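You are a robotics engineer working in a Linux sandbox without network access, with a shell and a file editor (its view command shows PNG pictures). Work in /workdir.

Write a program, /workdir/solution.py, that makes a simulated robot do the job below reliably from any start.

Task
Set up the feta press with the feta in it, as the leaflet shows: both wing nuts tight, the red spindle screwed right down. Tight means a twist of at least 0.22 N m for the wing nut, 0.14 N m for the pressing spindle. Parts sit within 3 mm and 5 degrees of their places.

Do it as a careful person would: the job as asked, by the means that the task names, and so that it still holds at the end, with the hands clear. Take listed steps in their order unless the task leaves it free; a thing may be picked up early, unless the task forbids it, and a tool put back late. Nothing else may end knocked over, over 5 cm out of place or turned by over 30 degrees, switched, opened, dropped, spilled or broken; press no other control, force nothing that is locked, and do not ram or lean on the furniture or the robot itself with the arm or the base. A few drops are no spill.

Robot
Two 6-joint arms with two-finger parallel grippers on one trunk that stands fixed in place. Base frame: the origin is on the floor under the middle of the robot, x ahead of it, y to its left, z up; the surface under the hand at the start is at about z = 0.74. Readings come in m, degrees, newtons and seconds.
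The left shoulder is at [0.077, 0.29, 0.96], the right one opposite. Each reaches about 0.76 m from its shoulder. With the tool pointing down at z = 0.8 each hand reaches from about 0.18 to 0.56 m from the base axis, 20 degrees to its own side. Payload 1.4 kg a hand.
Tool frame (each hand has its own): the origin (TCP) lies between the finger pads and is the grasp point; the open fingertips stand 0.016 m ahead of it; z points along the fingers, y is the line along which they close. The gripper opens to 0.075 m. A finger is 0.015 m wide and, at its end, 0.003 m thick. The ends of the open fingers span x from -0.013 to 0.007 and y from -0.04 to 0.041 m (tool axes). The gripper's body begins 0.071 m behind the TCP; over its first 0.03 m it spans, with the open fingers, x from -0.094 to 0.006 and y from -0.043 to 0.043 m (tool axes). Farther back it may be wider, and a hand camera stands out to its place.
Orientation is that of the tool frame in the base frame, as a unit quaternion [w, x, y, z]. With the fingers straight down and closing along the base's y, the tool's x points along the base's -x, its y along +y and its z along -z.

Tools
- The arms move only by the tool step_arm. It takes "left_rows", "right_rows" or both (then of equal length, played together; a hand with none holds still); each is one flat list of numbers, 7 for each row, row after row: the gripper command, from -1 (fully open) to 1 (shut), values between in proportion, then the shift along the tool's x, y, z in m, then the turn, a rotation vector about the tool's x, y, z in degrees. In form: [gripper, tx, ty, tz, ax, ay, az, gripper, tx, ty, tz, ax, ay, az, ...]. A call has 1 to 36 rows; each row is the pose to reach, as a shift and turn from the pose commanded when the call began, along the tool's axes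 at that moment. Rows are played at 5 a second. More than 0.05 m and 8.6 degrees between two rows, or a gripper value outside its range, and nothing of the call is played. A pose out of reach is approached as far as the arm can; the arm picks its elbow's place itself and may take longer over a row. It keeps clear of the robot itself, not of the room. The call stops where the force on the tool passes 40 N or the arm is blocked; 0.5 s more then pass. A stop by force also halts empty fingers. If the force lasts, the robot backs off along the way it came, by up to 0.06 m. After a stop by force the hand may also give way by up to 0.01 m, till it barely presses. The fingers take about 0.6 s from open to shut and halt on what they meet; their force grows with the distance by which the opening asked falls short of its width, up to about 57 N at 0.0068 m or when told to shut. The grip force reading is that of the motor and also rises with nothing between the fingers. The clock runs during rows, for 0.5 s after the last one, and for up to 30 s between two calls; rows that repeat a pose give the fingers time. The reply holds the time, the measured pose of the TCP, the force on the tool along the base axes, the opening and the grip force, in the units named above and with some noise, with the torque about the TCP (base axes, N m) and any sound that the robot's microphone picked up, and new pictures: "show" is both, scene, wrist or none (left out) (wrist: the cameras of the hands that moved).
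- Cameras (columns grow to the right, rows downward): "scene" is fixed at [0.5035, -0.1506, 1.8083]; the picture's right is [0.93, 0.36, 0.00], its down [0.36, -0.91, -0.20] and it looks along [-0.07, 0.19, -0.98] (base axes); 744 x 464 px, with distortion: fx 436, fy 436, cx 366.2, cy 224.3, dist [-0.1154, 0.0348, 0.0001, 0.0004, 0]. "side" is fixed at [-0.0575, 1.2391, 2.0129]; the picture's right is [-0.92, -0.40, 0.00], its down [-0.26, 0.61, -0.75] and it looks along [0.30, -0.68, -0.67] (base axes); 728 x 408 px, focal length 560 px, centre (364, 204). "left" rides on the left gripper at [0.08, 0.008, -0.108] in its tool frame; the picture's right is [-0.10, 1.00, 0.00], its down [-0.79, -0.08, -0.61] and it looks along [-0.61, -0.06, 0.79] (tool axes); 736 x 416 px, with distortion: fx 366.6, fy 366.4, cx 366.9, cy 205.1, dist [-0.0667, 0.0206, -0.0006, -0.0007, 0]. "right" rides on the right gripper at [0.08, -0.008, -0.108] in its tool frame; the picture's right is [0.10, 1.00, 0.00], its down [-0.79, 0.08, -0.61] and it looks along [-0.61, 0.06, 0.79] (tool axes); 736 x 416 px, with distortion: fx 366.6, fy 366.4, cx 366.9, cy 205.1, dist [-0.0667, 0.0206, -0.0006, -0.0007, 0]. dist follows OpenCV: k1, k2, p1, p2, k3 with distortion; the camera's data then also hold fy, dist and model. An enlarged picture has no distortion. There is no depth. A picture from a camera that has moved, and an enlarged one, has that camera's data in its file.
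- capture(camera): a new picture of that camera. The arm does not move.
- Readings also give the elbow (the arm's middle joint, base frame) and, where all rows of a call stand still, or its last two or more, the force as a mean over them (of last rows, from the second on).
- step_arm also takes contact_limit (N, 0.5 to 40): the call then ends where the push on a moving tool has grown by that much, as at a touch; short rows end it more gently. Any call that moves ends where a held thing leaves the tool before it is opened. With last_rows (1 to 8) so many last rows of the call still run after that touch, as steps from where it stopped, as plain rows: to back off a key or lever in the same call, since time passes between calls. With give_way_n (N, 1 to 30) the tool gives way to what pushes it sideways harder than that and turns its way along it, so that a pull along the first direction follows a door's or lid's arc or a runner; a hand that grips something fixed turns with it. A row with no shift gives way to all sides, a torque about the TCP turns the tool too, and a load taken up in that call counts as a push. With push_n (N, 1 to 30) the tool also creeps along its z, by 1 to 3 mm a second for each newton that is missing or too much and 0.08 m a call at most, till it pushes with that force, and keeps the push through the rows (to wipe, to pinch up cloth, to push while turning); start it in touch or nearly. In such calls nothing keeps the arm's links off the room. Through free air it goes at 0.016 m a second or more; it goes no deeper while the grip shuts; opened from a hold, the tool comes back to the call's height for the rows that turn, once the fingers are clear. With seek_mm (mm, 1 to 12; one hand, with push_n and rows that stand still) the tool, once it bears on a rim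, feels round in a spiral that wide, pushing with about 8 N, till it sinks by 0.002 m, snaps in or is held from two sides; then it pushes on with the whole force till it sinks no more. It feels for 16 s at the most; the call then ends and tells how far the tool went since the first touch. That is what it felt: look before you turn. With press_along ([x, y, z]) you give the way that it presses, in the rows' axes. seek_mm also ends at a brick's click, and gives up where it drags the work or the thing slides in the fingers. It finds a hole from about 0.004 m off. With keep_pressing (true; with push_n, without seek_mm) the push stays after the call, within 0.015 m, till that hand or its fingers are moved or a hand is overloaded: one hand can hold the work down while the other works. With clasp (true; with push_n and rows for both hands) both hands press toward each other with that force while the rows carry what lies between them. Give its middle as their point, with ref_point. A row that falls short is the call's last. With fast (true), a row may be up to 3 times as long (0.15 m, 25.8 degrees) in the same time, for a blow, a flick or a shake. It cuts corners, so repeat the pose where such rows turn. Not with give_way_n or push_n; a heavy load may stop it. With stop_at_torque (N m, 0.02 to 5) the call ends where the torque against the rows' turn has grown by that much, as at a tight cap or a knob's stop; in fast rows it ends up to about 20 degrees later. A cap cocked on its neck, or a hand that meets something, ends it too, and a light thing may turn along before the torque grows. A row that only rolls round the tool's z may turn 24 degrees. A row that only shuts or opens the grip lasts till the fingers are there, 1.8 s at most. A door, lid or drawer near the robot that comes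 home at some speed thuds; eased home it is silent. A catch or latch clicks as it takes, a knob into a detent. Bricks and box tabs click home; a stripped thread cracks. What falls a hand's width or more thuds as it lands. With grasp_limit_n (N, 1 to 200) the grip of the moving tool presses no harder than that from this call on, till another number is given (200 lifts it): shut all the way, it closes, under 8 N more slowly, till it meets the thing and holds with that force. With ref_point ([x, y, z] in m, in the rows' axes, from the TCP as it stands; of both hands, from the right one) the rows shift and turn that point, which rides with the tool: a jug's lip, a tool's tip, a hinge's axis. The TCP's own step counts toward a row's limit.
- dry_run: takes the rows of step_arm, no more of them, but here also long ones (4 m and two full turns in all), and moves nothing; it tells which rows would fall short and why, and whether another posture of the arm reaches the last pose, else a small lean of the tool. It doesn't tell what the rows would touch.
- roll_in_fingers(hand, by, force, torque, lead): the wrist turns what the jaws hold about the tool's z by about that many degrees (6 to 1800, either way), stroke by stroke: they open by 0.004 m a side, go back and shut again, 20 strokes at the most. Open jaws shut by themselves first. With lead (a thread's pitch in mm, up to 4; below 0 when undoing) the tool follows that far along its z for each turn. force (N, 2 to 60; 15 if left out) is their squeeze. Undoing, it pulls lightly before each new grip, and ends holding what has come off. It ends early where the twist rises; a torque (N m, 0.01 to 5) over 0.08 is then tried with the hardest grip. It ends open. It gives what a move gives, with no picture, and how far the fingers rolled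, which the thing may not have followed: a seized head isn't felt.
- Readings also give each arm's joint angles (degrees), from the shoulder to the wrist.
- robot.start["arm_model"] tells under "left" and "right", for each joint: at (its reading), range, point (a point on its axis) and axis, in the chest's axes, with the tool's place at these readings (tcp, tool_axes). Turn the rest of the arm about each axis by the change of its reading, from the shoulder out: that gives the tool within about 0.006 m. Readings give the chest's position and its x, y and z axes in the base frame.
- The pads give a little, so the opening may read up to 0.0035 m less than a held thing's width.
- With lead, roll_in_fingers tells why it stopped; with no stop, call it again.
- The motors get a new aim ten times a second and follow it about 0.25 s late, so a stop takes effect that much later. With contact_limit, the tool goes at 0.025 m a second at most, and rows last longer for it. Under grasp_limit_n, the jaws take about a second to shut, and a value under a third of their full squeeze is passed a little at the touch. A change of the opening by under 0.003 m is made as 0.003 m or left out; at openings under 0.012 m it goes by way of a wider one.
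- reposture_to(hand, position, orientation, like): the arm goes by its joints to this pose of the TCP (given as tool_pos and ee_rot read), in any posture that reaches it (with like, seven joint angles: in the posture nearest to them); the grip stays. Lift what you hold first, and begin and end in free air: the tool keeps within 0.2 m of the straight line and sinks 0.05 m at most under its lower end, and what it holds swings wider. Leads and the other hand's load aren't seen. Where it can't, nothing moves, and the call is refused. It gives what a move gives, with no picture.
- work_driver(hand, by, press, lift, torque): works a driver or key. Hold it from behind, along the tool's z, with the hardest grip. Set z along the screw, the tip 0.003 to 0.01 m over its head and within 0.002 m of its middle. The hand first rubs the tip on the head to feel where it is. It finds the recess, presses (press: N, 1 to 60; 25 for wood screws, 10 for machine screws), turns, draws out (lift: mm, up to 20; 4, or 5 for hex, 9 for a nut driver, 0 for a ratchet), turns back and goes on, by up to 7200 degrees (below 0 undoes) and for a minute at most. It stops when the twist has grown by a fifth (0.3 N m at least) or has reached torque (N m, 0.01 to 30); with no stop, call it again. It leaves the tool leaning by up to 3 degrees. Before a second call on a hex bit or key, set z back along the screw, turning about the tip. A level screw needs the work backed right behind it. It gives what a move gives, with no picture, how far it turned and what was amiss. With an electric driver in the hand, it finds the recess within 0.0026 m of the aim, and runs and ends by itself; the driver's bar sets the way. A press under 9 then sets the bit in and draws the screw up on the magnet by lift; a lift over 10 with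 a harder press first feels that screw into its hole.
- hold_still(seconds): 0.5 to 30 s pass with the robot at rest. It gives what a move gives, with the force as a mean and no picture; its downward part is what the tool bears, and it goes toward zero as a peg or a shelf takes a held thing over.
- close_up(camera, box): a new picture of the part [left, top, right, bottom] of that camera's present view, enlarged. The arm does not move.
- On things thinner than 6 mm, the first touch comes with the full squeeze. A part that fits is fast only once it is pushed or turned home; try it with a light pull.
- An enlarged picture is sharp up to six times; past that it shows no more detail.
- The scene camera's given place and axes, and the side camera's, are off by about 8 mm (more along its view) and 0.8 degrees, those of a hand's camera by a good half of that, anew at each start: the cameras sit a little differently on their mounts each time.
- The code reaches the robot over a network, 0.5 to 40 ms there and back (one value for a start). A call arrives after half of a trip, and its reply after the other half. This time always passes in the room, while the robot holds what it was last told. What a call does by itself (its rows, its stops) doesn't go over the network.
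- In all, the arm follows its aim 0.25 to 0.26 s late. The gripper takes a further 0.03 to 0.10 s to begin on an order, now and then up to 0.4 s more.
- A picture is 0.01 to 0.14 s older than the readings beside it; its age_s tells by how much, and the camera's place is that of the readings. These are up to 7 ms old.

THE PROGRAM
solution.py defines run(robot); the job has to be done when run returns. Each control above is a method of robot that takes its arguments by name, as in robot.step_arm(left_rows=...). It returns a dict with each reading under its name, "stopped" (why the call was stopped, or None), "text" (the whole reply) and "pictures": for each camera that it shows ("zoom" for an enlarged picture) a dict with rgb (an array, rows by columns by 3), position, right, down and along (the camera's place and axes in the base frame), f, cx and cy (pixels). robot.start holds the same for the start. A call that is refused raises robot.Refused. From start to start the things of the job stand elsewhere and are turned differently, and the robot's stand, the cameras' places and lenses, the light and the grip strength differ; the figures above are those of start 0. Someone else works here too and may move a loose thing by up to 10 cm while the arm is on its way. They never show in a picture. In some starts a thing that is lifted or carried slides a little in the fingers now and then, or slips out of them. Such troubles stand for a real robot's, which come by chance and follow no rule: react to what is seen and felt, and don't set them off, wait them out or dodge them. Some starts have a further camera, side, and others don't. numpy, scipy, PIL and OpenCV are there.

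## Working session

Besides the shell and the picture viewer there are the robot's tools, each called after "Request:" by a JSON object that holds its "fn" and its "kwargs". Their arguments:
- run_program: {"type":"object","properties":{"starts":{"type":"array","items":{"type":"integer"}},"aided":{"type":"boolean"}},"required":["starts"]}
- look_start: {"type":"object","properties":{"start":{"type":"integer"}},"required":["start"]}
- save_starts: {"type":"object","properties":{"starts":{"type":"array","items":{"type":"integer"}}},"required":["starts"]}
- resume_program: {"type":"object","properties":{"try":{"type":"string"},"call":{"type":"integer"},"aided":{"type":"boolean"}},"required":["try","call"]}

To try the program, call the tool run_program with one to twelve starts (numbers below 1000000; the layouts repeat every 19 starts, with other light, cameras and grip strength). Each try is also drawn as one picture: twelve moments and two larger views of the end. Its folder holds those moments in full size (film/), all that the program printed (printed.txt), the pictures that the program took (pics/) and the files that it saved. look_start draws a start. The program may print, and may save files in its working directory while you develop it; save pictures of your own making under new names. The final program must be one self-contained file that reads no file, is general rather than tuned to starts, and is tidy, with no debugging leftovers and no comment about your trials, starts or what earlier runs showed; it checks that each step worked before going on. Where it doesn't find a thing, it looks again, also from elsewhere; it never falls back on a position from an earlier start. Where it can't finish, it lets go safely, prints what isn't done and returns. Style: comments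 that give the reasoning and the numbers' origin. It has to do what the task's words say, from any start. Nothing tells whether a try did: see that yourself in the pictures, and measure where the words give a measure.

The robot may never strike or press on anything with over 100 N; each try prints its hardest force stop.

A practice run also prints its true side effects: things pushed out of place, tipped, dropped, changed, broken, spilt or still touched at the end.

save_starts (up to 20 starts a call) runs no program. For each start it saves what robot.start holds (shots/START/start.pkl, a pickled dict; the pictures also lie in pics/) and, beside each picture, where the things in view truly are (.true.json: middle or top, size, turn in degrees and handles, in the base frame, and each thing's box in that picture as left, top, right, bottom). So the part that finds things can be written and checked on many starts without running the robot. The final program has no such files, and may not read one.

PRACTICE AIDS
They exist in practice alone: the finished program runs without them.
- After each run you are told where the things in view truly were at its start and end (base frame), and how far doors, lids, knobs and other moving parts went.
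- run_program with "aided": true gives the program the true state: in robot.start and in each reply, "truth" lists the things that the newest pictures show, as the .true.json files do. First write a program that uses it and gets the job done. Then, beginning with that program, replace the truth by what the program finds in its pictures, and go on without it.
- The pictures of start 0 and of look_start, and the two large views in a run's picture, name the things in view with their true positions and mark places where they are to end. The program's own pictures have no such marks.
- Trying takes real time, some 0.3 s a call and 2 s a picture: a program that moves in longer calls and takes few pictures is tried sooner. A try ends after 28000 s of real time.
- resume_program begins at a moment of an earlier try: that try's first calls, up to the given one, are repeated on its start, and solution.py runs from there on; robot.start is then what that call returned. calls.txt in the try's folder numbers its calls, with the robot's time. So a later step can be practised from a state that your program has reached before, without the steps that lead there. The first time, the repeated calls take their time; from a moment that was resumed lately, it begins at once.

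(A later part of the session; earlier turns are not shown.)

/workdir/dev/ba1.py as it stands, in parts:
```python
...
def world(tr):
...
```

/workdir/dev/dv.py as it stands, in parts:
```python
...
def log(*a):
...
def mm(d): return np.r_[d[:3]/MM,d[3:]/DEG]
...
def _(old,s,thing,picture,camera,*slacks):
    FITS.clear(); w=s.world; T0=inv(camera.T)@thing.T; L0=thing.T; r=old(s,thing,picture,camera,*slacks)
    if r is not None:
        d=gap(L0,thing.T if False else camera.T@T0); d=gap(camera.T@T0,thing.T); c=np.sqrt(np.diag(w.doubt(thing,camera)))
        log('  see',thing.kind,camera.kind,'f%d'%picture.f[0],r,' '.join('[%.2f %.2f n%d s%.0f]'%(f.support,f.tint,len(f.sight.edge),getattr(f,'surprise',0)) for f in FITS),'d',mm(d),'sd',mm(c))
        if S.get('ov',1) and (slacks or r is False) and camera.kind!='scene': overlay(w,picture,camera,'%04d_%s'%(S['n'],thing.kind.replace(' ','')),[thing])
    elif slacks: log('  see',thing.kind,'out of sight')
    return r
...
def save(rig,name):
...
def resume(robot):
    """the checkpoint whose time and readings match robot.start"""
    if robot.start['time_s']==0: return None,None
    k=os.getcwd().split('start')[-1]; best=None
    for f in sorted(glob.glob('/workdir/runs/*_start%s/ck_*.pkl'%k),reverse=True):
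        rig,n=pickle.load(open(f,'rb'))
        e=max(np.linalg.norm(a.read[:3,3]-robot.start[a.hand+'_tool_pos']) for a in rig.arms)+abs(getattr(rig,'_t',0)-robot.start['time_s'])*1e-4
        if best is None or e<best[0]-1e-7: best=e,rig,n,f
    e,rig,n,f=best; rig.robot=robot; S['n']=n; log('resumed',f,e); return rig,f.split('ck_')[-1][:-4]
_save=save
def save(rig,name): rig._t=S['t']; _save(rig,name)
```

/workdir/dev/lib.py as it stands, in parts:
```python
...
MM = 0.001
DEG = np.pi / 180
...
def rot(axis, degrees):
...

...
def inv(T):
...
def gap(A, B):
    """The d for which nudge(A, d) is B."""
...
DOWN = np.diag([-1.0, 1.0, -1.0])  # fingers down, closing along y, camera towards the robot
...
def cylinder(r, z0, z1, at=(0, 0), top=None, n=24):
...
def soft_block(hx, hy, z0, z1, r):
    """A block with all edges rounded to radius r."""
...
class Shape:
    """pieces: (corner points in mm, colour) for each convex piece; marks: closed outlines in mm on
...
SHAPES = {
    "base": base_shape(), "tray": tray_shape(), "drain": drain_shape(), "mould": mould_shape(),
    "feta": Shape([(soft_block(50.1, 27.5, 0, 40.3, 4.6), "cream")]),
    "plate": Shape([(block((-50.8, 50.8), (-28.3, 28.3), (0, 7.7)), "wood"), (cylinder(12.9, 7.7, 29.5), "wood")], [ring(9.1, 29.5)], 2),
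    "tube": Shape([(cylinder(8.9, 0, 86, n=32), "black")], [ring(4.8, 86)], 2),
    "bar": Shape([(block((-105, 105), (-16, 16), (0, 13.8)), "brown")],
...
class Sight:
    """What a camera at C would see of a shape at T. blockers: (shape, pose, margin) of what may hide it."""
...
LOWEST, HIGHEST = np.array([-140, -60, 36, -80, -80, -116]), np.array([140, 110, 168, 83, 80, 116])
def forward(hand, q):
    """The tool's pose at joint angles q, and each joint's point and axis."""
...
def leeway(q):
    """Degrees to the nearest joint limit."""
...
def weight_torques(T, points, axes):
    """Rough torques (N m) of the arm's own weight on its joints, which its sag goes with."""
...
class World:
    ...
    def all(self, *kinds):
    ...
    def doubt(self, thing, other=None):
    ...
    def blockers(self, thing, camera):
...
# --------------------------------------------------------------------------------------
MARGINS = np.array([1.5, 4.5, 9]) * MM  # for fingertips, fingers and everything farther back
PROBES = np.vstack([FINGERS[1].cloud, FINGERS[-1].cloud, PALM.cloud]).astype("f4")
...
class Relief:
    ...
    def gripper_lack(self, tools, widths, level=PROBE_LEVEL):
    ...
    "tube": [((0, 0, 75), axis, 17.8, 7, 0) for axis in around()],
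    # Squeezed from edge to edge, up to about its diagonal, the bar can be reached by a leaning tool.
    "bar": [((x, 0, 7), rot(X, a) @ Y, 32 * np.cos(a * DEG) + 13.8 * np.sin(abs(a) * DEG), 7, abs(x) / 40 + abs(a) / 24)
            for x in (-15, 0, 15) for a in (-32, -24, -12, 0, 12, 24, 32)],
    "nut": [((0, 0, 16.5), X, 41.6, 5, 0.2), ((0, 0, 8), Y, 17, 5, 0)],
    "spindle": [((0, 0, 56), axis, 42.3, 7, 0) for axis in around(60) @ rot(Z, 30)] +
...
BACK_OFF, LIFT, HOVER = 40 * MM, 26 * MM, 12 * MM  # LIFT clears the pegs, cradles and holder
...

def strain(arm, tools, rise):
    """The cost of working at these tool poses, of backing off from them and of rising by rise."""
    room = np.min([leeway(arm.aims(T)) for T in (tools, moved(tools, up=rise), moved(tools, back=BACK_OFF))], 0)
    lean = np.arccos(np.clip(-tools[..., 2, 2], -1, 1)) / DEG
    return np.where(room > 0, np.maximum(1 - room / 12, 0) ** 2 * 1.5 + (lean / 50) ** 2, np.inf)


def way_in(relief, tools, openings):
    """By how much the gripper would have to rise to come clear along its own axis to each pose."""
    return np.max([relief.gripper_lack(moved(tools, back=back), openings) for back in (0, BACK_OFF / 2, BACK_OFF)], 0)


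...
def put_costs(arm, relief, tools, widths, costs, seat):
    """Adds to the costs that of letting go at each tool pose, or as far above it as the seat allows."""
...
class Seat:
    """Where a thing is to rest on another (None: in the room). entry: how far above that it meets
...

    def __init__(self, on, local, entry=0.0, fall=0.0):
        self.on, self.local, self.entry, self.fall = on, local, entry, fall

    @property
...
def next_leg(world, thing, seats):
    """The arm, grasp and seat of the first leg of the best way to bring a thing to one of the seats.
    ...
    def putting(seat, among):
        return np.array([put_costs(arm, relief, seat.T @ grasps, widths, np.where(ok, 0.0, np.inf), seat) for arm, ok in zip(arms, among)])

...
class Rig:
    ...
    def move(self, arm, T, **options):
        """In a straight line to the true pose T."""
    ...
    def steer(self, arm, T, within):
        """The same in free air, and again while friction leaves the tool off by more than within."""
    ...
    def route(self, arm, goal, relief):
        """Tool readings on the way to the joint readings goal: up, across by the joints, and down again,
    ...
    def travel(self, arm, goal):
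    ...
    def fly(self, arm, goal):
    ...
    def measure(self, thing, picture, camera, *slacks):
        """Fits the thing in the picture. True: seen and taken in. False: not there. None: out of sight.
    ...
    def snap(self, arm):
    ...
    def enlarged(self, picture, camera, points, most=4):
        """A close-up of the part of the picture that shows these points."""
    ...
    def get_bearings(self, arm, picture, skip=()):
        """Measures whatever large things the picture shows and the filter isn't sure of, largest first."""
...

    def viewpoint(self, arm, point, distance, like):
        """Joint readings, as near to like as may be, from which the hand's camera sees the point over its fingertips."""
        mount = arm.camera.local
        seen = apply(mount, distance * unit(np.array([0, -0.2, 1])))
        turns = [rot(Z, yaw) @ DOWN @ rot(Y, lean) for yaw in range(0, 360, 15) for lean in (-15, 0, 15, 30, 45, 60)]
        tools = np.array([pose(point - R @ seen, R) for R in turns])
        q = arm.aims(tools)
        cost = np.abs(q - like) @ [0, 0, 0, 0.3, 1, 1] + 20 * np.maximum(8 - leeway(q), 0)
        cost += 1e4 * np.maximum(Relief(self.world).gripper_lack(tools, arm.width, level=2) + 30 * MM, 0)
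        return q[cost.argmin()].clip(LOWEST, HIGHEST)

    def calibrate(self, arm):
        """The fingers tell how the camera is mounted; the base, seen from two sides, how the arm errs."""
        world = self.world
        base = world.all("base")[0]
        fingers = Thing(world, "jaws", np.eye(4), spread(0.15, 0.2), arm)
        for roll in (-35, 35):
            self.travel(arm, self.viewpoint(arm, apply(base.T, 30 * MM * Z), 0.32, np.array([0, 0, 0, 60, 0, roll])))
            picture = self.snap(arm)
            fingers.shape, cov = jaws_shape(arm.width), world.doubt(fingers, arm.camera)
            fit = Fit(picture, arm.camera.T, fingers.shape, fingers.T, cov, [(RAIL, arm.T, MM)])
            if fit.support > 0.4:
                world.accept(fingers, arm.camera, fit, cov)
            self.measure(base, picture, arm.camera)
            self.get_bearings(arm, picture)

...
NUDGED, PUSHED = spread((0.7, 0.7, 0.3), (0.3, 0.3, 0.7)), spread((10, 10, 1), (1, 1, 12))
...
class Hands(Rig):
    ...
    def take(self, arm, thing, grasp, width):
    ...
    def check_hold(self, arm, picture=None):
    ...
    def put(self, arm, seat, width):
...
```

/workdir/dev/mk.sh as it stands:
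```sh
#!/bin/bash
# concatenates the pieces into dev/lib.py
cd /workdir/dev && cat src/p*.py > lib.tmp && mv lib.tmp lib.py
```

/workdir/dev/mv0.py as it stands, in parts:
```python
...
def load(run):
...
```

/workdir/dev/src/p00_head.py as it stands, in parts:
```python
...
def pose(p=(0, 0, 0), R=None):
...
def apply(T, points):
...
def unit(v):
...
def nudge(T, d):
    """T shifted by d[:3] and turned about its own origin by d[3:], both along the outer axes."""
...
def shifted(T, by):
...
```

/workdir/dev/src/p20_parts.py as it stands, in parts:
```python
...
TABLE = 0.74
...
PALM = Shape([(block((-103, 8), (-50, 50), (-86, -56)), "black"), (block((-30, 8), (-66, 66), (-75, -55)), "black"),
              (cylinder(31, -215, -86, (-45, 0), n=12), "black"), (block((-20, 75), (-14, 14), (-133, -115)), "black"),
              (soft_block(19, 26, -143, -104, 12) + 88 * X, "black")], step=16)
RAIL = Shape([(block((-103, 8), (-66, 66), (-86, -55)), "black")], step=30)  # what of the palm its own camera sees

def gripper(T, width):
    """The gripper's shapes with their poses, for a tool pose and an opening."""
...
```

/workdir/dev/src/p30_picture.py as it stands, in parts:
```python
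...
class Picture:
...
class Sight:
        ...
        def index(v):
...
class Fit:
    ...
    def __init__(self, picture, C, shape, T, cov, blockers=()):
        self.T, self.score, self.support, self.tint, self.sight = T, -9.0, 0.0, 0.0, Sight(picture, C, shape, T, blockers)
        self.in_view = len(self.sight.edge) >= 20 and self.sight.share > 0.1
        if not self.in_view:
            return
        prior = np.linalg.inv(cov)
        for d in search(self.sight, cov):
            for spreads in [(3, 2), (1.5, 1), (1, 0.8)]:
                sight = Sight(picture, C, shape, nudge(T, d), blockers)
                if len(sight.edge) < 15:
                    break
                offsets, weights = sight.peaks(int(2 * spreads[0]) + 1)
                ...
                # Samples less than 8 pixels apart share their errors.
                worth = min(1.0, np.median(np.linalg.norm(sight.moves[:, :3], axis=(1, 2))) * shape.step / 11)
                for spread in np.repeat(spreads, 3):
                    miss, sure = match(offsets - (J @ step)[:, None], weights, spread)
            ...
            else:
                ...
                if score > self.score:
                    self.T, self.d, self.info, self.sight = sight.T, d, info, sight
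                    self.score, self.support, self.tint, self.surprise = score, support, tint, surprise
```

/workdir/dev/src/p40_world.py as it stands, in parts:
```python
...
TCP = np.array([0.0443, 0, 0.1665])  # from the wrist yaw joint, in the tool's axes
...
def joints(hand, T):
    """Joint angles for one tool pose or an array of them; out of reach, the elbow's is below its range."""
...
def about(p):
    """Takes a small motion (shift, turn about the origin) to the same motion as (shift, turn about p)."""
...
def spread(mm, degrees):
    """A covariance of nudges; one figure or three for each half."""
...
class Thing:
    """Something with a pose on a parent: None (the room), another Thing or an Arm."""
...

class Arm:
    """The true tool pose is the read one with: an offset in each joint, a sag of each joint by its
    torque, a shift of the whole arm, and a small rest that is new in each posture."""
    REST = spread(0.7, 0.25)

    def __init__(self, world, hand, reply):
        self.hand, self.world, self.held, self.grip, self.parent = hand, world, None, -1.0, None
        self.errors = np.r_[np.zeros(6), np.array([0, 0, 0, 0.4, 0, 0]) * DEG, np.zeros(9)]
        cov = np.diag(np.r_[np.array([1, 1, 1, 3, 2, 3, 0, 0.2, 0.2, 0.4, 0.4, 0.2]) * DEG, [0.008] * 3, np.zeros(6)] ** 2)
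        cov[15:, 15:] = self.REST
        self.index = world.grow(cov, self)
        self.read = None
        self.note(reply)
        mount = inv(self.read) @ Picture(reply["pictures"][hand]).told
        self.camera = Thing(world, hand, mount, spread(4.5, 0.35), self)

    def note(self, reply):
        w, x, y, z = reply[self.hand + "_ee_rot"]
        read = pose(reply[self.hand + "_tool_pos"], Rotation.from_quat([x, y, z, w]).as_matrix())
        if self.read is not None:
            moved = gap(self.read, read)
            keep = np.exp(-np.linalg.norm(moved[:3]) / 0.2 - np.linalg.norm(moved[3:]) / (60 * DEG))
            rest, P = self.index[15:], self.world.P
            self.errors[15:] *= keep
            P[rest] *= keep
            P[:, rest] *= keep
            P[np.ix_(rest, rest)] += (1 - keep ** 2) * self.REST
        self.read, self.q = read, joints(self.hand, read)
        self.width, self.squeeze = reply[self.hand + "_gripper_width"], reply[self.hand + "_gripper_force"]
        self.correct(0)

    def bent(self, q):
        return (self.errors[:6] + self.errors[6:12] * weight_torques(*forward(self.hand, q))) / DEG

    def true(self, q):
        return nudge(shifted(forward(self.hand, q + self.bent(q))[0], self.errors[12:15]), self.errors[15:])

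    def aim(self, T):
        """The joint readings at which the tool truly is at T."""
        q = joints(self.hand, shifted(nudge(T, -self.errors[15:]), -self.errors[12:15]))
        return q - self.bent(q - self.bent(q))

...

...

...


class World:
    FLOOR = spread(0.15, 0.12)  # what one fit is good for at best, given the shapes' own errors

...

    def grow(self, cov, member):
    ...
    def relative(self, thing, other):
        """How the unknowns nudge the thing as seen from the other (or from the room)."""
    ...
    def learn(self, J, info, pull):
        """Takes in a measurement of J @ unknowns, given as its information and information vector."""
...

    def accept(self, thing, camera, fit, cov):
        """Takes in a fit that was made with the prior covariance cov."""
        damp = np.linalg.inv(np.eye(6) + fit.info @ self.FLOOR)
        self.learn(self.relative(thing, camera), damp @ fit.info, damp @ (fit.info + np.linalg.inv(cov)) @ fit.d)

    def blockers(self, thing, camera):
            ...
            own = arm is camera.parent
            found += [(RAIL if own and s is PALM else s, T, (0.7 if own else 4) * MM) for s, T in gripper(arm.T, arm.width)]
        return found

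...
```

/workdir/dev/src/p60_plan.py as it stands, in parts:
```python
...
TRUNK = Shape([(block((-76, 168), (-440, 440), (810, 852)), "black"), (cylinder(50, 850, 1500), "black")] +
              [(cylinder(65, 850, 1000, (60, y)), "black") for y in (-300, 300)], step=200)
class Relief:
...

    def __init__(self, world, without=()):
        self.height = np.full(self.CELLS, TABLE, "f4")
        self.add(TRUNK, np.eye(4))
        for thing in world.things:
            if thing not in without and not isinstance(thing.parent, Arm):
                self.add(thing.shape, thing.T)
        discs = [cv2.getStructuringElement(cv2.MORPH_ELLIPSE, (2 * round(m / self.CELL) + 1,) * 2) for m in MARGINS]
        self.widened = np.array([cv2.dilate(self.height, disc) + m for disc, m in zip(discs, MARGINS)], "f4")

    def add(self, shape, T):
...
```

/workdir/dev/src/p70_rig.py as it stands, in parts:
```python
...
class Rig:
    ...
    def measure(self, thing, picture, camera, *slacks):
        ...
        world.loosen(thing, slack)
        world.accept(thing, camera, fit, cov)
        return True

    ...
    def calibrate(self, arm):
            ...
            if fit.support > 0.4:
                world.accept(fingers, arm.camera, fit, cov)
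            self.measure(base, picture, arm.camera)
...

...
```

```bash
cd /workdir/dev; cat > x2.py <<'E'
from lib import *
import pickle
from scipy.optimize import least_squares
np.set_printoptions(suppress=True,linewidth=220,precision=3)
o=pickle.load(open('../runs/013_start2/out.pkl','rb'))
G=(o[:26],o[26:])
def res(p,show=False):
    B=np.abs(p[:6]); out=[]
    for gi,g in enumerate(G):
        b=np.zeros(6); last=g[0]['q']; rows=[]
        base=None
        for i,x in enumerate(g):
            e=x['err'];q=x['q']; b=np.clip(b-(q-last),-B,B); last=q
            bent=(e[:6]+e[6:12]*weight_torques(*forward('left',q)))/DEG
            T=forward('left',q+bent+b+np.r_[0,p[6:9]*(q-g[0]['q'])[1:4]*0.01,0,0])[0]
            Bp=T@x['mount']@x['seen']
            if base is None: base=Bp
            d=gap(base,Bp); rows.append(np.r_[d[:3]/MM,d[3:]/DEG])
        rows=np.array(rows)[2:]; rows-=rows.mean(0); out.append(rows)
    out=np.vstack(out)
    if show: print(out.std(0)); 
    return (out/[0.3,0.3,0.3,0.15,0.15,0.1]).ravel()
res(np.zeros(9),True)
s=least_squares(res,np.r_[np.ones(6)*0.1,0,0,0],loss='soft_l1'); print(s.x); res(s.x,True)
print((res(s.x).reshape(-1,6)*[0.3,0.3,0.3,0.15,0.15,0.1]).round(2))
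E
python3 x2.py
```

```text
[0.649 0.884 0.521 0.143 0.125 0.133]
[ 0.13  -0.045  0.     0.021  0.056  0.043  1.312 -0.603 -1.086]
[0.299 0.42  0.208 0.119 0.119 0.097]
[[-0.26  0.11 -0.06  0.11  0.04 -0.08]
 [-0.34  0.01  0.18  0.29  0.17 -0.01]
 [ 0.24  0.94 -0.69 -0.15  0.06  0.15]
 [-0.42 -1.06  0.06  0.04  0.09 -0.07]
 [ 0.16  1.02 -0.11 -0.05  0.06  0.14]
 [ 0.04  0.11  0.09  0.04 -0.   -0.03]
 [-0.66  0.02 -0.24 -0.03  0.   -0.11]
 [ 0.23  0.03  0.02 -0.07 -0.03  0.04]
 [ 0.06 -0.3   0.42 -0.04  0.01  0.08]
 [ 0.08  0.01  0.16 -0.04 -0.1  -0.05]
 [ 0.13 -0.39 -0.1  -0.1  -0.11 -0.03]
 [-0.01 -0.18 -0.11 -0.02 -0.02 -0.03]
 [ 0.23  0.27  0.28  0.05 -0.09  0.04]
 [-0.16  0.07  0.33  0.05 -0.05  0.02]
 [-0.27 -0.21 -0.11 -0.04 -0.02 -0.08]
 [ 0.28  0.06  0.06  0.01 -0.09  0.01]
 [ 0.59  0.06 -0.2   0.09 -0.18  0.14]
 [ 0.08  0.19  0.14  0.14 -0.06  0.05]
 [-0.27 -0.17 -0.24 -0.05  0.25 -0.13]
 [ 0.53 -0.02 -0.29 -0.14 -0.11  0.03]
 [ 0.04  0.11 -0.16  0.06  0.04  0.03]
 [-0.57 -0.09 -0.05 -0.13  0.03  0.07]
 [ 0.15 -0.64  0.19 -0.01 -0.04 -0.09]
 [ 0.13  0.05  0.43 -0.01  0.14 -0.08]
 [-0.09 -0.41  0.18 -0.    0.13 -0.17]
 [-0.18 -0.2  -0.22  0.08  0.16 -0.05]
 [ 0.16  0.24  0.05 -0.03 -0.12  0.04]
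 [ 0.22  0.29  0.38  0.22  0.12 -0.11]
 [-0.79 -0.3  -0.1  -0.16 -0.14  0.07]
 [ 0.08 -0.14 -0.01 -0.16 -0.22  0.09]
 [ 0.29  0.2   0.13  0.04  0.08 -0.04]
 [ 0.39 -0.05  0.01 -0.08 -0.2   0.09]
 [ 0.03 -0.41  0.11 -0.06 -0.04  0.03]
 [-0.23 -0.29  0.3   0.03  0.08 -0.09]
 [-0.1  -0.2   0.1  -0.12 -0.08  0.02]
 [ 0.25 -0.16  0.08 -0.06 -0.16 -0.02]
 [ 0.1  -0.21 -0.13 -0.   -0.05  0.01]
 [-0.06  0.12 -0.03  0.32  0.27 -0.06]
 [-0.54 -0.35 -0.34 -0.07 -0.02 -0.01]
 [ 0.25  0.24 -0.12 -0.01 -0.08  0.05]
 [ 0.02  0.97 -0.11 -0.08 -0.1   0.24]
 [ 0.17  0.26  0.08  0.19  0.17 -0.04]
 [-0.06 -0.17 -0.09 -0.15 -0.08 -0.04]
 [-0.    0.   -0.03  0.36  0.31 -0.15]
 [ 0.62  1.35 -0.2  -0.08 -0.01  0.28]
 [-0.27 -0.75  0.07  0.03 -0.01 -0.21]
 [-0.08  0.08  0.01 -0.08  0.05  0.05]
 [-0.16 -0.11 -0.12 -0.12 -0.08  0.02]]
```

```bash
cd /workdir/dev; cp -r src src_ctx2
python3 - <<'E'
import re
def sub(f,a,b,c=1):
    s=open('src/'+f).read(); assert a in s,(f,a); open('src/'+f,'w').write(s.replace(a,b,c))
# trust
sub('p30_picture.py','''                worth = min(1.0, np.median(np.linalg.norm(sight.moves[:, :3], axis=(1, 2))) * shape.step / 11)
''','''                scale = np.median(np.linalg.norm(sight.moves[:, :3], axis=(1, 2))) / np.sqrt(2)  # pixels per metre
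                worth = min(1.0, scale * shape.step / 8)
''')
sub('p30_picture.py','''                    self.T, self.d, self.info, self.sight = sight.T, d, info, sight
                    self.score, self.support, self.tint, self.surprise = score, support, tint, surprise
''','''                    self.T, self.sight, self.score, self.support, self.tint = sight.T, sight, score, support, tint
                    # Shading and the shape's own errors don't average out: a fit is worth about 14
                    # independent samples, each good to 0.4 pixels and 0.25 mm.
                    trust = min(1.0, 14 / (worth * sure.sum() + 1e-9)) * spread ** 2 / (0.4 ** 2 + (0.25 * MM * scale) ** 2)
                    self.info, self.pull = trust * info, trust * (info + prior) @ d
''')
sub('p40_world.py','''    def accept(self, thing, camera, fit, cov):
        """Takes in a fit that was made with the prior covariance cov."""
        damp = np.linalg.inv(np.eye(6) + fit.info @ self.FLOOR)
        self.learn(self.relative(thing, camera), damp @ fit.info, damp @ (fit.info + np.linalg.inv(cov)) @ fit.d)
''','''    def accept(self, thing, camera, fit):
        damp = np.linalg.inv(np.eye(6) + fit.info @ self.FLOOR)
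        self.learn(self.relative(thing, camera), damp @ fit.info, damp @ fit.pull)
''')
sub('p40_world.py','FLOOR = spread(0.15, 0.12)','FLOOR = spread(0.1, 0.08)')
sub('p70_rig.py','world.accept(thing, camera, fit, cov)','world.accept(thing, camera, fit)')
sub('p70_rig.py','world.accept(fingers, arm.camera, fit, cov)','world.accept(fingers, arm.camera, fit)')
s=open('src/p40_world.py').read()
i=s.index('class Arm:'); j=s.index('class World:')
s=s[:i]+'''class Arm:
    """The true tool pose is the read one with: an offset in each joint, a sag of each joint by its
    torque, a shift of the whole arm, a small rest that is new in each posture, and the play in the
    swing joint's gears, by which it lags behind its motor."""
    REST = np.r_[np.full(3, 0.7 * MM), np.full(3, 0.25 * DEG), 0.05 * DEG]
    PLAY = 0.12  # degrees to either side, as the hand's camera shows after moves to and fro

    def __init__(self, world, hand, reply):
        self.hand, self.world, self.held, self.grip, self.parent = hand, world, None, -1.0, None
        self.errors, self.lag = np.r_[np.zeros(6), np.array([0, 0, 0, 0.4, 0, 0]) * DEG, np.zeros(10)], 0.0
        sigmas = np.r_[np.array([1, 1, 1, 3, 2, 3, 0, 0.2, 0.2, 0.4, 0.4, 0.2]) * DEG, [0.008] * 3, self.REST]
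        self.index = world.grow(np.diag(sigmas ** 2), self)
        self.read = None
        self.note(reply)
        mount = inv(self.read) @ Picture(reply["pictures"][hand]).told
        self.camera = Thing(world, hand, mount, spread(4.5, 0.35), self)

    def note(self, reply):
        w, x, y, z = reply[self.hand + "_ee_rot"]
        read = pose(reply[self.hand + "_tool_pos"], Rotation.from_quat([x, y, z, w]).as_matrix())
        q = joints(self.hand, read)
        if self.read is not None:
            moved, swung = gap(self.read, read), q[0] - self.q[0]
            self.lag = np.clip(self.lag - swung, -self.PLAY, self.PLAY)
            keep = np.exp(-np.r_[[np.linalg.norm(moved[:3]) / 0.2 + np.linalg.norm(moved[3:]) / (60 * DEG)] * 6, abs(swung) / self.PLAY])
            rest, P = self.index[15:], self.world.P
            self.errors[15:] *= keep
            P[rest] *= keep[:, None]
            P[:, rest] *= keep
            P[rest, rest] += (1 - keep ** 2) * self.REST ** 2
        self.read, self.q = read, q
        self.width, self.squeeze = reply[self.hand + "_gripper_width"], reply[self.hand + "_gripper_force"]
        self.force = np.array(reply.get(self.hand + "_mean force", reply[self.hand + "_wrist_force"]))
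        self.correct(0)

    def bent(self, q):
        """By how many degrees the joints truly stand past these readings."""
        bent = (self.errors[:6] + self.errors[6:12] * weight_torques(*forward(self.hand, q))) / DEG
        bent[0] += self.lag + self.errors[21] / DEG
        return bent

    def true(self, q):
        return nudge(shifted(forward(self.hand, q + self.bent(q))[0], self.errors[12:15]), self.errors[15:21])

    def aim(self, T):
        """The joint readings at which the tool truly is at T. A swing of under 0.04 degrees (0.3 mm) isn't
        worth crossing the play for."""
        q = joints(self.hand, shifted(nudge(T, -self.errors[15:21]), -self.errors[12:15]))
        q = q - self.bent(q - self.bent(q))
        swing = q[0] - self.q[0]
        q[0] += self.lag + np.sign(swing) * self.PLAY if abs(swing) > 0.04 else -swing
        return q

    def aims(self, tools):
        """The same to a degree, for many poses at once."""
        return joints(self.hand, tools - np.pad(self.errors[12:15, None], ((0, 1), (3, 0)))) - self.bent(np.array([0, 30, 70, 65, 0, 0]))

    def correct(self, d):
        self.errors = self.errors + d
        self.T = self.true(self.q)

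    def slopes(self, n):
        T, points, axes = forward(self.hand, self.q + self.bent(self.q))
        turns = np.c_[np.cross(points + self.errors[12:15], axes), axes].T
        J = np.zeros((6, n))
        J[:, self.index] = np.c_[turns, turns * weight_torques(T, points, axes), np.eye(6)[:, :3], about(-self.T[:3, 3]), turns[:, 0]]
        return J

    def bulk(self):
        """The shapes of the gripper and of the links, with their poses."""
        points = forward(self.hand, self.q + self.bent(self.q))[1] + self.errors[12:15]
        links = [pose(a, Rotation.align_vectors([b - a], [Z])[0].as_matrix()) for a, b in zip(points[1:3], points[2:4])]
        return gripper(self.T, self.width) + [(LINK, T) for T in links] + [(JOINT, pose(p)) for p in points[3:5]]


'''+s[j:]
s=s.replace('''            found += [(RAIL if own and s is PALM else s, T, (0.7 if own else 4) * MM) for s, T in gripper(arm.T, arm.width)]
''','''            found += [(RAIL if own and s is PALM else s, T, (0.7 if own else 2) * MM) for s, T in arm.bulk()[:3 if own else None]]
''')
open('src/p40_world.py','w').write(s)
sub('p20_parts.py','''RAIL = Shape''','''LINK, JOINT = Shape([(cylinder(42, -35, 290, n=8), "white")], step=90), Shape([(soft_block(48, 48, -48, 48, 36), "black")], step=90)
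RAIL = Shape''')
sub('p60_plan.py','''    def __init__(self, world, without=()):
        self.height = np.full(self.CELLS, TABLE, "f4")
        self.add(TRUNK, np.eye(4))
        for thing in world.things:
            if thing not in without and not isinstance(thing.parent, Arm):
                self.add(thing.shape, thing.T)
''','''    def __init__(self, world, without=(), beside=None):
        """beside: the arm that is to move; the other one then counts too, with what it holds."""
        self.height = np.full(self.CELLS, TABLE, "f4")
        self.add(TRUNK, np.eye(4))
        standing = [arm for arm in world.arms.values() if beside not in (arm, None)]
        for shape, T in [part for arm in standing for part in arm.bulk()]:
            self.add(shape, T)
        for thing in world.things:
            if thing not in without and (not isinstance(thing.parent, Arm) or thing.parent in standing):
                self.add(thing.shape, thing.T)
''')
E
grep -n "Relief(" src/*.py; ls ../runs/009_start8/film; python3 mont.py /tmp/m.png 2 1 ../runs/009_start8/film/11_366s.png ../runs/009_start8/ov/0300_base.jpg
```

```text
src/p60_plan.py:187:    relief = Relief(world, [thing])
src/p70_rig.py:118:        readings, _ = self.route(arm, goal, Relief(self.world))
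src/p70_rig.py:173:        cost += 1e4 * np.maximum(Relief(self.world).gripper_lack(tools, arm.width, level=2) + 30 * MM, 0)
src/p80_handle.py:36:            return way_in(Relief(self.world, [thing]), tool(0)[None], opened(width, by))[0]
src/p80_handle.py:103:            fall = max(way_in(Relief(world), tool(0)[None], opened(width, NARROW))[0], 0)
00_0s.png
01_35s.png
02_63s.png
03_84s.png
04_101s.png
05_119s.png
06_155s.png
07_185s.png
08_219s.png
09_257s.png
10_325s.png
11_366s.png
```

View /tmp/m.png

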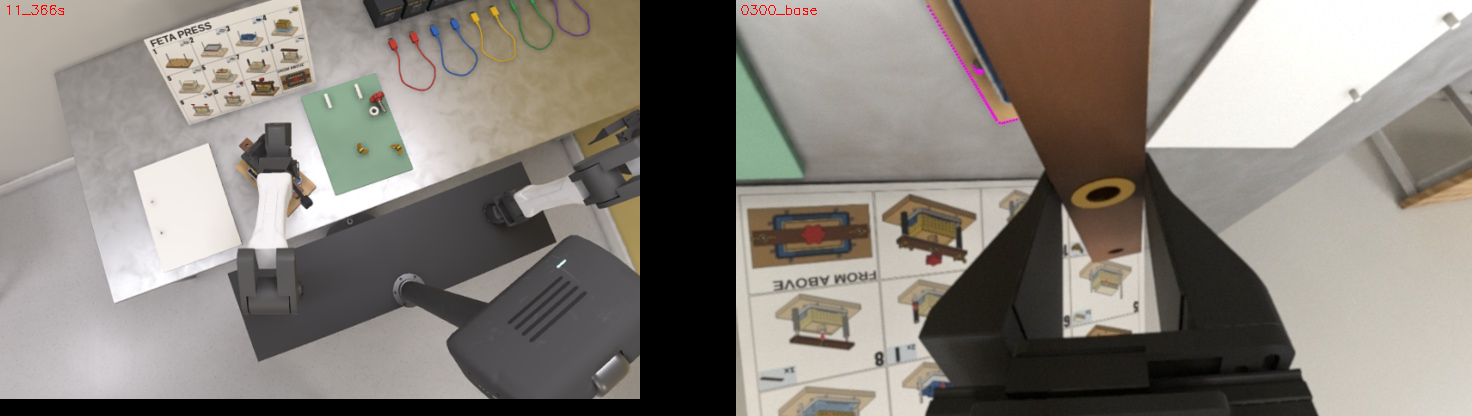

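```bash
cd /workdir/dev; cat > ed.py <<'E'
def sub(f,a,b,c=1):
    import glob
    f=glob.glob('/workdir/dev/src/'+f+'*')[0]
    s=open(f).read(); assert a in s,(f,a); open(f,'w').write(s.replace(a,b,c))
def swap(f,a,b,new):
    """replaces from the start of a up to the start of b (None: the end)"""
    import glob
    f=glob.glob('/workdir/dev/src/'+f+'*')[0]
    s=open(f).read(); i=s.index(a); j=len(s) if b is None else s.index(b,i+1); open(f,'w').write(s[:i]+new+s[j:])
E
python3 - <<'E'
from ed import *
swap('p70','    def viewpoint','    def calibrate','''    def viewpoint(self, arm, point, distances, roll=0, things=()):
        """Joint readings from which the hand's camera sees the point beyond its fingertips, and of the
        things as much as may be, with the wrist about at the given roll."""
        world, mount = self.world, arm.camera.local
        turns = [rot(Z, yaw) @ DOWN @ rot(Y, lean) for yaw in range(0, 360, 15) for lean in range(-45, 61, 15)]
        views = np.array([(far, up) for far in distances for up in (0.15, 0.35)])
        tools = np.array([pose(point - R @ apply(mount, far * unit(np.array([0, -up, 1]))), R) for far, up in views for R in turns])
        q, cameras = arm.aims(tools), tools @ mount
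        slant = np.arccos(unit(cameras[:, :3, 3] - point)[:, 2]) / DEG
        cost = np.abs(q[:, 4]) / 60 + np.abs(q[:, 5] - roll) / 60 + (slant / 50) ** 2 + np.maximum(8 - leeway(q), 0)
        cost += np.repeat(views @ [6, 1], len(turns))
        best = np.argsort(cost)[:400]
        cost[best] += 200 * np.maximum(Relief(world, beside=arm).gripper_lack(tools[best], arm.width, level=3) + 20 * MM, 0)
        best = best[np.argsort(cost[best])[:25]]
        for thing in things:
            others = [b for b in world.blockers(thing, arm.camera) if np.linalg.norm(b[1][:3, 3] - arm.T[:3, 3]) > 0.08]
            cost[best] -= [4 * Sight(arm.lens, cameras[k], thing.shape, thing.T, others).share for k in best]
        return q[best[cost[best].argmin()]].clip(LOWEST, HIGHEST)

''')
sub('p70','0.32, np.array([0, 0, 0, 60, 0, roll])))','[0.32], roll))')
sub('p70','self.route(arm, goal, Relief(self.world))','self.route(arm, goal, Relief(self.world, beside=arm))')
sub('p40','''        mount = inv(self.read) @ Picture(reply["pictures"][hand]).told
        self.camera = Thing(world, hand, mount, spread(4.5, 0.35), self)
''','''        self.lens = Picture(reply["pictures"][hand])
        self.camera = Thing(world, hand, inv(self.read) @ self.lens.told, spread(4.5, 0.35), self)
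''')
sub('p60','''MARGINS = np.array([1.5, 4.5, 9]) * MM  # for fingertips, fingers and everything farther back''','''MARGINS = np.array([1.5, 4.5, 9, 20]) * MM  # for fingertips, fingers, everything farther back, and onlookers''')
swap('p60','def strain','def way_in','''def strain(arm, tools, rise):
    """The cost of working at these tool poses, of backing off from them and of rising by rise. A camera
    that looks far from straight down sees little of what lies under the fingers."""
    room = np.min([leeway(arm.aims(T)) for T in (tools, moved(tools, up=rise), moved(tools, back=BACK_OFF))], 0)
    lean, gaze = (np.arccos(np.clip(-tools[..., 2, :3] @ way, -1, 1)) / DEG for way in (Z, arm.camera.local[:3, 2]))
    return np.where(room > 0, np.maximum(1 - room / 12, 0) ** 2 * 1.5 + (lean / 50) ** 2 + (np.maximum(gaze - 45, 0) / 35) ** 2, np.inf)


''')
swap('p60','    # Squeezed from edge','    "nut": [((0','''    # Squeezed across its diagonal, the bar can be reached by a leaning tool, though it sits less firmly.
    "bar": [((x, 0, 9), rot(X, a) @ Y, 32 * np.cos(a * DEG) + 13.8 * np.sin(abs(a) * DEG), 6 + abs(a) / 8, abs(x) / 40 + abs(a) / 24)
            for x in (-15, 0, 15) for a in (-32, -24, -12, 0, 12, 24, 32)],
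''')
sub('p60','''    def __init__(self, on, local, entry=0.0, fall=0.0):
        self.on, self.local, self.entry, self.fall = on, local, entry, fall
''','''    def __init__(self, on, local, entry=0.0, fall=0.0, suits=None):
        self.on, self.local, self.entry, self.fall, self.suits = on, local, entry, fall, suits
''')
sub('p60','''        return np.array([put_costs(arm, relief, seat.T @ grasps, widths, np.where(ok, 0.0, np.inf), seat) for arm, ok in zip(arms, among)])''',
'''        among = among & seat.suits(grasps) if seat.suits else among
        return np.array([put_costs(arm, relief, seat.T @ grasps, widths, np.where(ok, 0.0, np.inf), seat) for arm, ok in zip(arms, among)])''')
s=open('dv.py').read()
s=s.replace("    e,rig,n,f=best; rig.robot=robot;","""    e,rig,n,f=best
    for a in rig.arms:
        if len(a.errors)==21:
            w=rig.world; k=len(w.P); w.P=np.pad(w.P,(0,1)); w.P[k,k]=(0.05*DEG)**2; a.index=np.r_[a.index,k]; a.errors=np.r_[a.errors,0]; a.lag=0.0
            a.lens=Picture(pickle.load(open('/workdir/shots/%s/start.pkl'%os.getcwd().split('start')[-1],'rb'))['pictures'][a.hand])
    for t in rig.world.things: t.shape=SHAPES[t.kind]
    rig.robot=robot;""").replace("'[%.2f %.2f n%d s%.0f]'%(f.support,f.tint,len(f.sight.edge),getattr(f,'surprise',0))","'[%.2f %.2f n%d]'%(f.support,f.tint,len(f.sight.edge))")
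open('dv.py','w').write(s)
E
./mk.sh; cat > ../solution.py <<'E'
import sys; sys.path.insert(0,'/workdir/dev')
from dv import *
def run(robot):
    R,name=resume(robot); w=R.world
    base=w.all('base')[0]; bar=w.all('bar')[0]
    flat=lambda g: np.abs(g[:,2,1])<0.01
    seats=[Seat(base,pose(111*MM*Z,rot(Z,a)),23*MM,3*MM,flat) for a in (0,180)]
    while True:
        arm,grasp,width,seat=next_leg(w,bar,seats)
        R.take(arm,bar,grasp,width)
        if seat in seats: break
        R.put(arm,seat,width)
    tool=lambda up: moved(seat.T@inv(bar.local),up=up)
    R.travel(arm,arm.aim(tool(seat.entry+25*MM)))
    def own():
        p=R.snap(arm); R.measure(base,p,arm.camera,NUDGED); R.get_bearings(arm,p); R.check_hold(arm,p)
    own()
    o=[a for a in R.arms if a is not arm][0]
    R.fly(o,R.viewpoint(o,apply(seat.T,0*Z),[0.26,0.32,0.4],0,[bar,base]+w.all('tube')))
    def watch():
        p=R.snap(o); R.measure(base,p,o.camera,spread(0.1,0.1))
        z=R.enlarged(p,o.camera,np.vstack([apply(t.T,t.shape.points) for t in (bar,base)]))
        for t in [base]+w.all('tube','mould')+[bar]: R.measure(t,z,o.camera,spread(0,0))
        log('OFF',mm(gap(seat.T,bar.T)),mm(np.sqrt(np.diag(w.doubt(bar,base)))).round(2).tolist())
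    watch()
    R.steer(arm,tool(seat.entry+3*MM),0.5*MM); watch(); own(); log('OFF',mm(gap(seat.T,bar.T)))
    R.__dict__['job']=(arm,seat,width); save(R,'hover')
    for i in range(3):
        R.steer(arm,tool(seat.entry+3*MM),0.5*MM); watch()
        if np.linalg.norm(gap(seat.T,bar.T)[:2])<0.5*MM: break
    R.move(arm,tool(-1.5*MM),contact_limit=4); watch()
    save(R,'down')
E
```

```text
(no output)
```

Request:
{"fn": "resume_program", "kwargs": {"try": "009_start8", "call": 267}}

```text
start 8: the program crashed; ended at 408 s after 57 calls; force stops 0; side effects: fp bar is still touched; picture: runs/014_start8/film.png
truly, at the start (base frame, m): press base middle [0.385, 0.229, 0.807], turned -154.0 degrees; drip tray middle [0.508, 0.477, 0.761], turned -90.0 degrees; drain plate middle [0.386, 0.478, 0.766], turned -90.0 degrees; cheese mould middle [0.27, 0.422, 0.779], turned -105.0 degrees; feta block middle [0.45, 0.04, 0.772], turned 146.0 degrees; pressing plate middle [0.329, 0.044, 0.767], turned 105.0 degrees; cross bar middle [0.551, -0.053, 0.769], turned -92.0 degrees; spacer tube middle [0.347, 0.608, 0.795], turned -90.0 degrees; spacer tube middle [0.447, 0.608, 0.795], turned -90.0 degrees; wing nut middle [0.371, -0.045, 0.76], turned 23.0 degrees; wing nut middle [0.334, -0.145, 0.76], turned -159.0 degrees; pressing spindle middle [0.482, -0.148, 0.773], turned 96.0 degrees; red lead middle [0.556, -0.31, 0.743]; blue lead middle [0.556, -0.46, 0.743]; white prep board middle [0.397, 0.513, 0.753], turned -90.0 degrees; green prep board middle [0.431, -0.049, 0.757], turned -92.0 degrees
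truly, at the end (base frame, m): press base middle [0.385, 0.229, 0.807], turned -154.0 degrees; drip tray middle [0.385, 0.229, 0.773], turned -154.0 degrees; drain plate middle [0.383, 0.23, 0.782], turned 26.0 degrees; cheese mould middle [0.382, 0.231, 0.801], turned -154.0 degrees; pressing plate middle [0.383, 0.231, 0.829], turned 27.0 degrees; cross bar middle [0.386, 0.227, 0.883], turned -153.0 degrees; spacer tube middle [0.463, 0.268, 0.807], turned 3.0 degrees; spacer tube middle [0.306, 0.189, 0.807], turned 56.0 degrees; wing nut middle [0.373, -0.044, 0.76], turned 23.0 degrees; wing nut middle [0.336, -0.144, 0.76], turned -159.0 degrees; pressing spindle middle [0.482, -0.148, 0.773], turned 96.0 degrees; green prep board middle [0.431, -0.049, 0.757], turned -92.0 degrees; white prep board middle [0.397, 0.513, 0.753], turned -90.0 degrees; feta press leaflet middle [0.726, 0.214, 0.873], turned -93.0 degrees; red lead middle [0.556, -0.31, 0.743]
Traceback (most recent call last):
  File "solution.py", line 27, in run
    R.__dict__['job']=(arm,seat,width); save(R,'hover')
                                        ~~~~^^^^^^^^^^^
  File "/workdir/dev/dv.py", line 102, in save
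    def save(rig,name): rig._t=S['t']; _save(rig,name)
                                       ~~~~~^^^^^^^^^^
  File "/workdir/dev/dv.py", line 85, in save
    r=rig.robot; rig.robot=None; pickle.dump((rig,S['n']),open('ck_%s.pkl'%name,'wb')); rig.robot=r; log('CHECKPOINT',name,'after call',S['n'])
                                 ~~~~~~~~~~~^^^^^^^^^^^^^^^^^^^^^^^^^^^^^^^^^^^^^^^^^^
AttributeError: Can't get local object 'run.<locals>.<lambda>'
```

```bash
cd /workdir; dev/lg 014_start8 267 400 190 | grep -v "step . 2 p\|route" | head -90; tail -3 runs/014_start8/calls.txt; python3 dev/mont.py /tmp/m.png 2 1 runs/014_start8/film/11* $(ls runs/014_start8/ov/* | tail -5)
```

```text
 267 0.0 resumed /workdir/runs/009_start8/ck_tubes.pkl 0.00033622776601680194
 267 0.0 >> take right bar 
 268 324.6 step l 21 p [99.3 539.8 1003.6] q [81 5 95 80 0 0] w25.2 g0 F [-0.35, 0.67, 0.39] M [0.0, 0.0, 0.05] 
 269 331.6 step r 32 p [543.4 -71.1 853.2] q [18 62 42 71 13 107] w75.1 g0 F [-2.71, -0.68, -0.08] M [0.0, -0.04, -0.01] 
 270 331.6 see spindle right f366 True [0.69 0.99 n187] d [1.6 -0.1 -0.9 -0. 0. -0.]
 270 331.6 see bar right f366 True [0.85 0.82 n257] [0.85 0.82 n257] d [0.1 -0.6 -0.8 0.2 -0. 0.]
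 271 333.0 step r 3 p [546.4 -69.6 804.2] q [17 65 48 63 14 107] w45.9 g0 F [-0.3, -0.2, 0.1] M [-0.01, -0.01, -0.03] 
 271 333.0 steer miss [0.2 -0.6 0.2 -0.1 -0. 0.1]
 272 333.0 see bar right f366 True [0.85 0.85 n199] [0.85 0.85 n199] d [0.4 1.7 -0.4 -0.2 0.1 0.3]
 274 335.1 steer miss [0.6 0. -0.4 0.1 -0.1 -0.1]
 275 336.6 step r 2 {'contact_limit': 5} p [545.2 -60.3 781.7] q [19 68 49 59 14 108] w45.9 g0 F [-0.7, -0.3, 0.9] M [-0.02, -0.03, -0.01] 
 279 340.3 steer miss [1.1 -0.1 1.5 -0.1 -0. -0.2]
 280 341.6 step r 1 {'grasp_limit_n': 30} p [547. -61.5 781.5] q [18 69 47 61 14 108] w31.8 g30 F [-0.02, 0.06, -0.3] M [0.0, -0.01, -0.02] 
 281 342.5 >> check_hold right
 282 342.5 see bar right f366 True [0.85 0.80 n142] [0.85 0.80 n144] d [0.2 0.8 0.8 0.6 -0.2 0.2]
 282 342.5 >> put right 
 283 349.8 step r 32 p [429.7 -82.8 905.4] q [37 36 73 60 -6 -39] w31.8 g29 F [-1.9, -1.4, -1.8] M [0.02, 0.03, 0.01] 
 284 353.5 step r 16 p [448.3 -41.6 809.4] q [44 48 79 50 -15 -104] w31.8 g28 F [0.0, -0.6, 0.1] M [-0.02, 0.0, -0.03] 
 285 353.5 >> check_hold right 
 285 353.5 see bar right f366 True [0.85 0.80 n144] [0.84 0.80 n147] d [0.1 -0. 0.3 0. -0.1 -0.]
 289 357.4 steer miss [1.3 1.2 1. -0.1 -0.2 -0.]
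 290 357.4 >> check_hold right 
 290 357.4 see bar right f366 True [0.85 0.80 n142] [0.85 0.80 n144] d [0.1 -0. 0.2 0. -0. 0.]
 292 359.4 steer miss [1.3 -0.4 1.4 -0.1 -0.7 -0.3]
 293 360.4 step r 2 {'contact_limit': 4} p [447.5 -40.1 772.6] q [45 53 80 45 -15 -103] w31.8 g30 F [-1.6, -0.3, 2.9] M [-0.15, -0.19, 0.0] 
 293 360.4 >> let_go right 
 294 361.3 step r 1 p [445.2 -39.3 769.] q [45 53 80 45 -14 -103] w38.9 g0 F [-1.03, -1.09, 1.19] M [-0.02, -0.04, -0.03] 
 296 362.2 see bar right f366 True [0.85 0.83 n222] [0.85 0.83 n222] d [-0.3 -0.3 0.5 -0.8 -0.8 -0.2]
 296 362.2 >> take left bar 
 297 370.3 step r 36 p [269.7 -546. 947.] q [-42 19 89 72 -4 -32] w38.9 g0 F [2.1, -2.0, 1.0] M [-0.02, 0.01, 0.03] 
 298 374.6 step r 19 p [94.7 -553.7 992.9] q [-81 5 95 80 0 -1] w38.9 g0 F [-0.11, -0.64, 0.38] M [-0.02, 0.0, 0.01] 
 299 381.8 step l 33 p [437.1 -34.7 850.1] q [-40 50 62 50 0 -5] w74.7 g0 F [-1.28, 0.67, -0.22] M [0.0, 0.02, -0.04] 
 300 381.8 see spindle left f366 True [0.64 0.90 n249] d [1.4 0.5 -1.1 0. 0. 0.3]
 300 381.8 see bar left f366 True [0.86 0.82 n239] [0.86 0.82 n239] d [0.4 -1.5 2.8 -0.3 -0.5 -0.]
 301 383.6 step l 3 p [440.9 -37.6 799.1] q [-40 55 65 42 0 -6] w45.5 g0 F [-1.4, 1.1, 0.6] M [0.0, 0.02, 0.0] 
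 301 383.6 steer miss [-0.7 -0.1 0.2 0.2 0.1 -0.1]
 302 383.6 see bar left f366 True [0.85 0.85 n259] [0.85 0.86 n259] d [1.1 -0.9 1.1 -0.1 -0. -0.]
 303 384.8 steer miss [0.4 0.4 0.3 0.2 -0.1 0.1]
 304 386.3 step l 2 {'contact_limit': 5} p [447.6 -41.4 776.5] q [-40 58 64 40 0 -6] w45.5 g0 F [-2.1, 0.5, -0.3] M [0.03, 0.01, -0.02] 
 308 390.0 steer miss [0.8 -0.3 1.2 0. 0.1 -0.2]
 309 391.4 step l 1 {'grasp_limit_n': 30} p [447.8 -42.3 775.6] q [-40 59 63 41 0 -6] w31.8 g26 F [0.16, 0.26, -0.1] M [-0.01, -0.02, 0.02] 
 310 392.3 >> check_hold left
 311 392.3 see bar left f366 True [0.83 0.87 n211] [0.83 0.87 n211] d [-0.6 0.3 -1.1 0.1 -0. 0.]
 312 395.7 step l 13 p [381.3 222.8 920.8] q [-11 11 105 52 7 -38] w31.8 g26 F [0.41, -0.14, -0.81] M [-0.01, -0.01, -0.02] 
 313 395.7 see base left f366 True [0.83 1.00 n107] d [0.1 -0.3 1. -0.1 0. -0.2]
 313 395.7 >> check_hold left 
 313 395.7 see bar left f366 True [0.83 0.86 n211] [0.83 0.86 n211] d [0. 0. -0.1 0.1 0. 0.]
 314 401.8 step r 25 p [414.6 -36.5 1005.4] q [33 31 59 71 22 -48] w38.9 g0 F [-0.6, -1.0, -0.8] M [0.0, 0.01, 0.06] 
 315 403.4 step r 5 p [392.4 4.6 1003.3] q [39 33 58 70 22 -50] w38.9 g0 F [-1.83, -1.12, -0.76] M [0.0, -0.04, -0.02] 
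 316 403.4 see base right f366 True [0.73 0.99 n279] d [-0.9 -2.8 -2.3 0.1 -0.1 0.2]
 317 403.4 see base right f554 True [0.69 0.96 n298] d [-0. 0.6 0. 0. 0.1 -0.1]
 317 403.4 see mould right f554 True [0.81 0.87 n385] d [-0.4 0. 0.8 -0.4 -0.1 -0.1]
 317 403.4 see tube right f554 True [0.81 0.79 n132] d [0.3 0.5 0.1 -0. 0.1 -0.]
 317 403.4 see tube right f554 True [0.79 0.82 n121] d [-0.7 0.6 0.3 0. 0.2 0.]
 317 403.4 see bar right f554 True [0.84 0.90 n254] d [-1.3 0.3 0.8 -0.3 -0.3 0.1]
 317 403.4 OFF [-0.3 1.5 50.7 -0.8 -0.3 0.1] [0.34, 0.64, 0.33, 0.48, 0.28, 0.22]
 321 407.4 steer miss [1.2 -0.1 -0.8 -0.1 -0. 0.2]
 322 407.4 see base right f366 True [0.73 0.99 n255] d [-0.8 -0. 0. 0.1 0. 0.2]
 323 407.4 see base right f601 True [0.65 0.93 n258] d [-0.3 0.4 0.1 0.1 0.1 -0.]
 323 407.4 see mould right f601 True [0.83 0.91 n358] d [-0.4 0.2 0.2 -0.1 -0.1 -0.]
 323 407.4 see tube right f601 True [0.80 0.73 n133] d [-0. 0.1 0. 0. -0. -0.]
 323 407.4 see tube right f601 True [0.78 0.68 n121] d [-0.2 0.2 -0. 0. 0.1 0.]
 323 407.4 see bar right f601 True [0.83 0.95 n324] d [-0.3 0.1 0.3 0. -0.1 0.1]
 323 407.4 OFF [1. 0.1 25.5 -0.2 -0.2 0.3] [0.3, 0.6, 0.35, 0.39, 0.23, 0.23]
 324 407.4 see base left f366 True [0.84 1.00 n125] d [-0.6 0.8 0.1 -0.1 0.1 0.1]
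 324 407.4 >> check_hold left 
 324 407.4 see bar left f366 True [0.84 0.85 n212] [0.84 0.85 n212] d [0.2 0.1 -0.2 0.1 0. -0.1]
 324 407.4 OFF [1.4 -0.7 25.3 -0.1 -0.2 0.1]
322 407.4 s capture
323 407.5 s close_up
324 407.7 s capture
```

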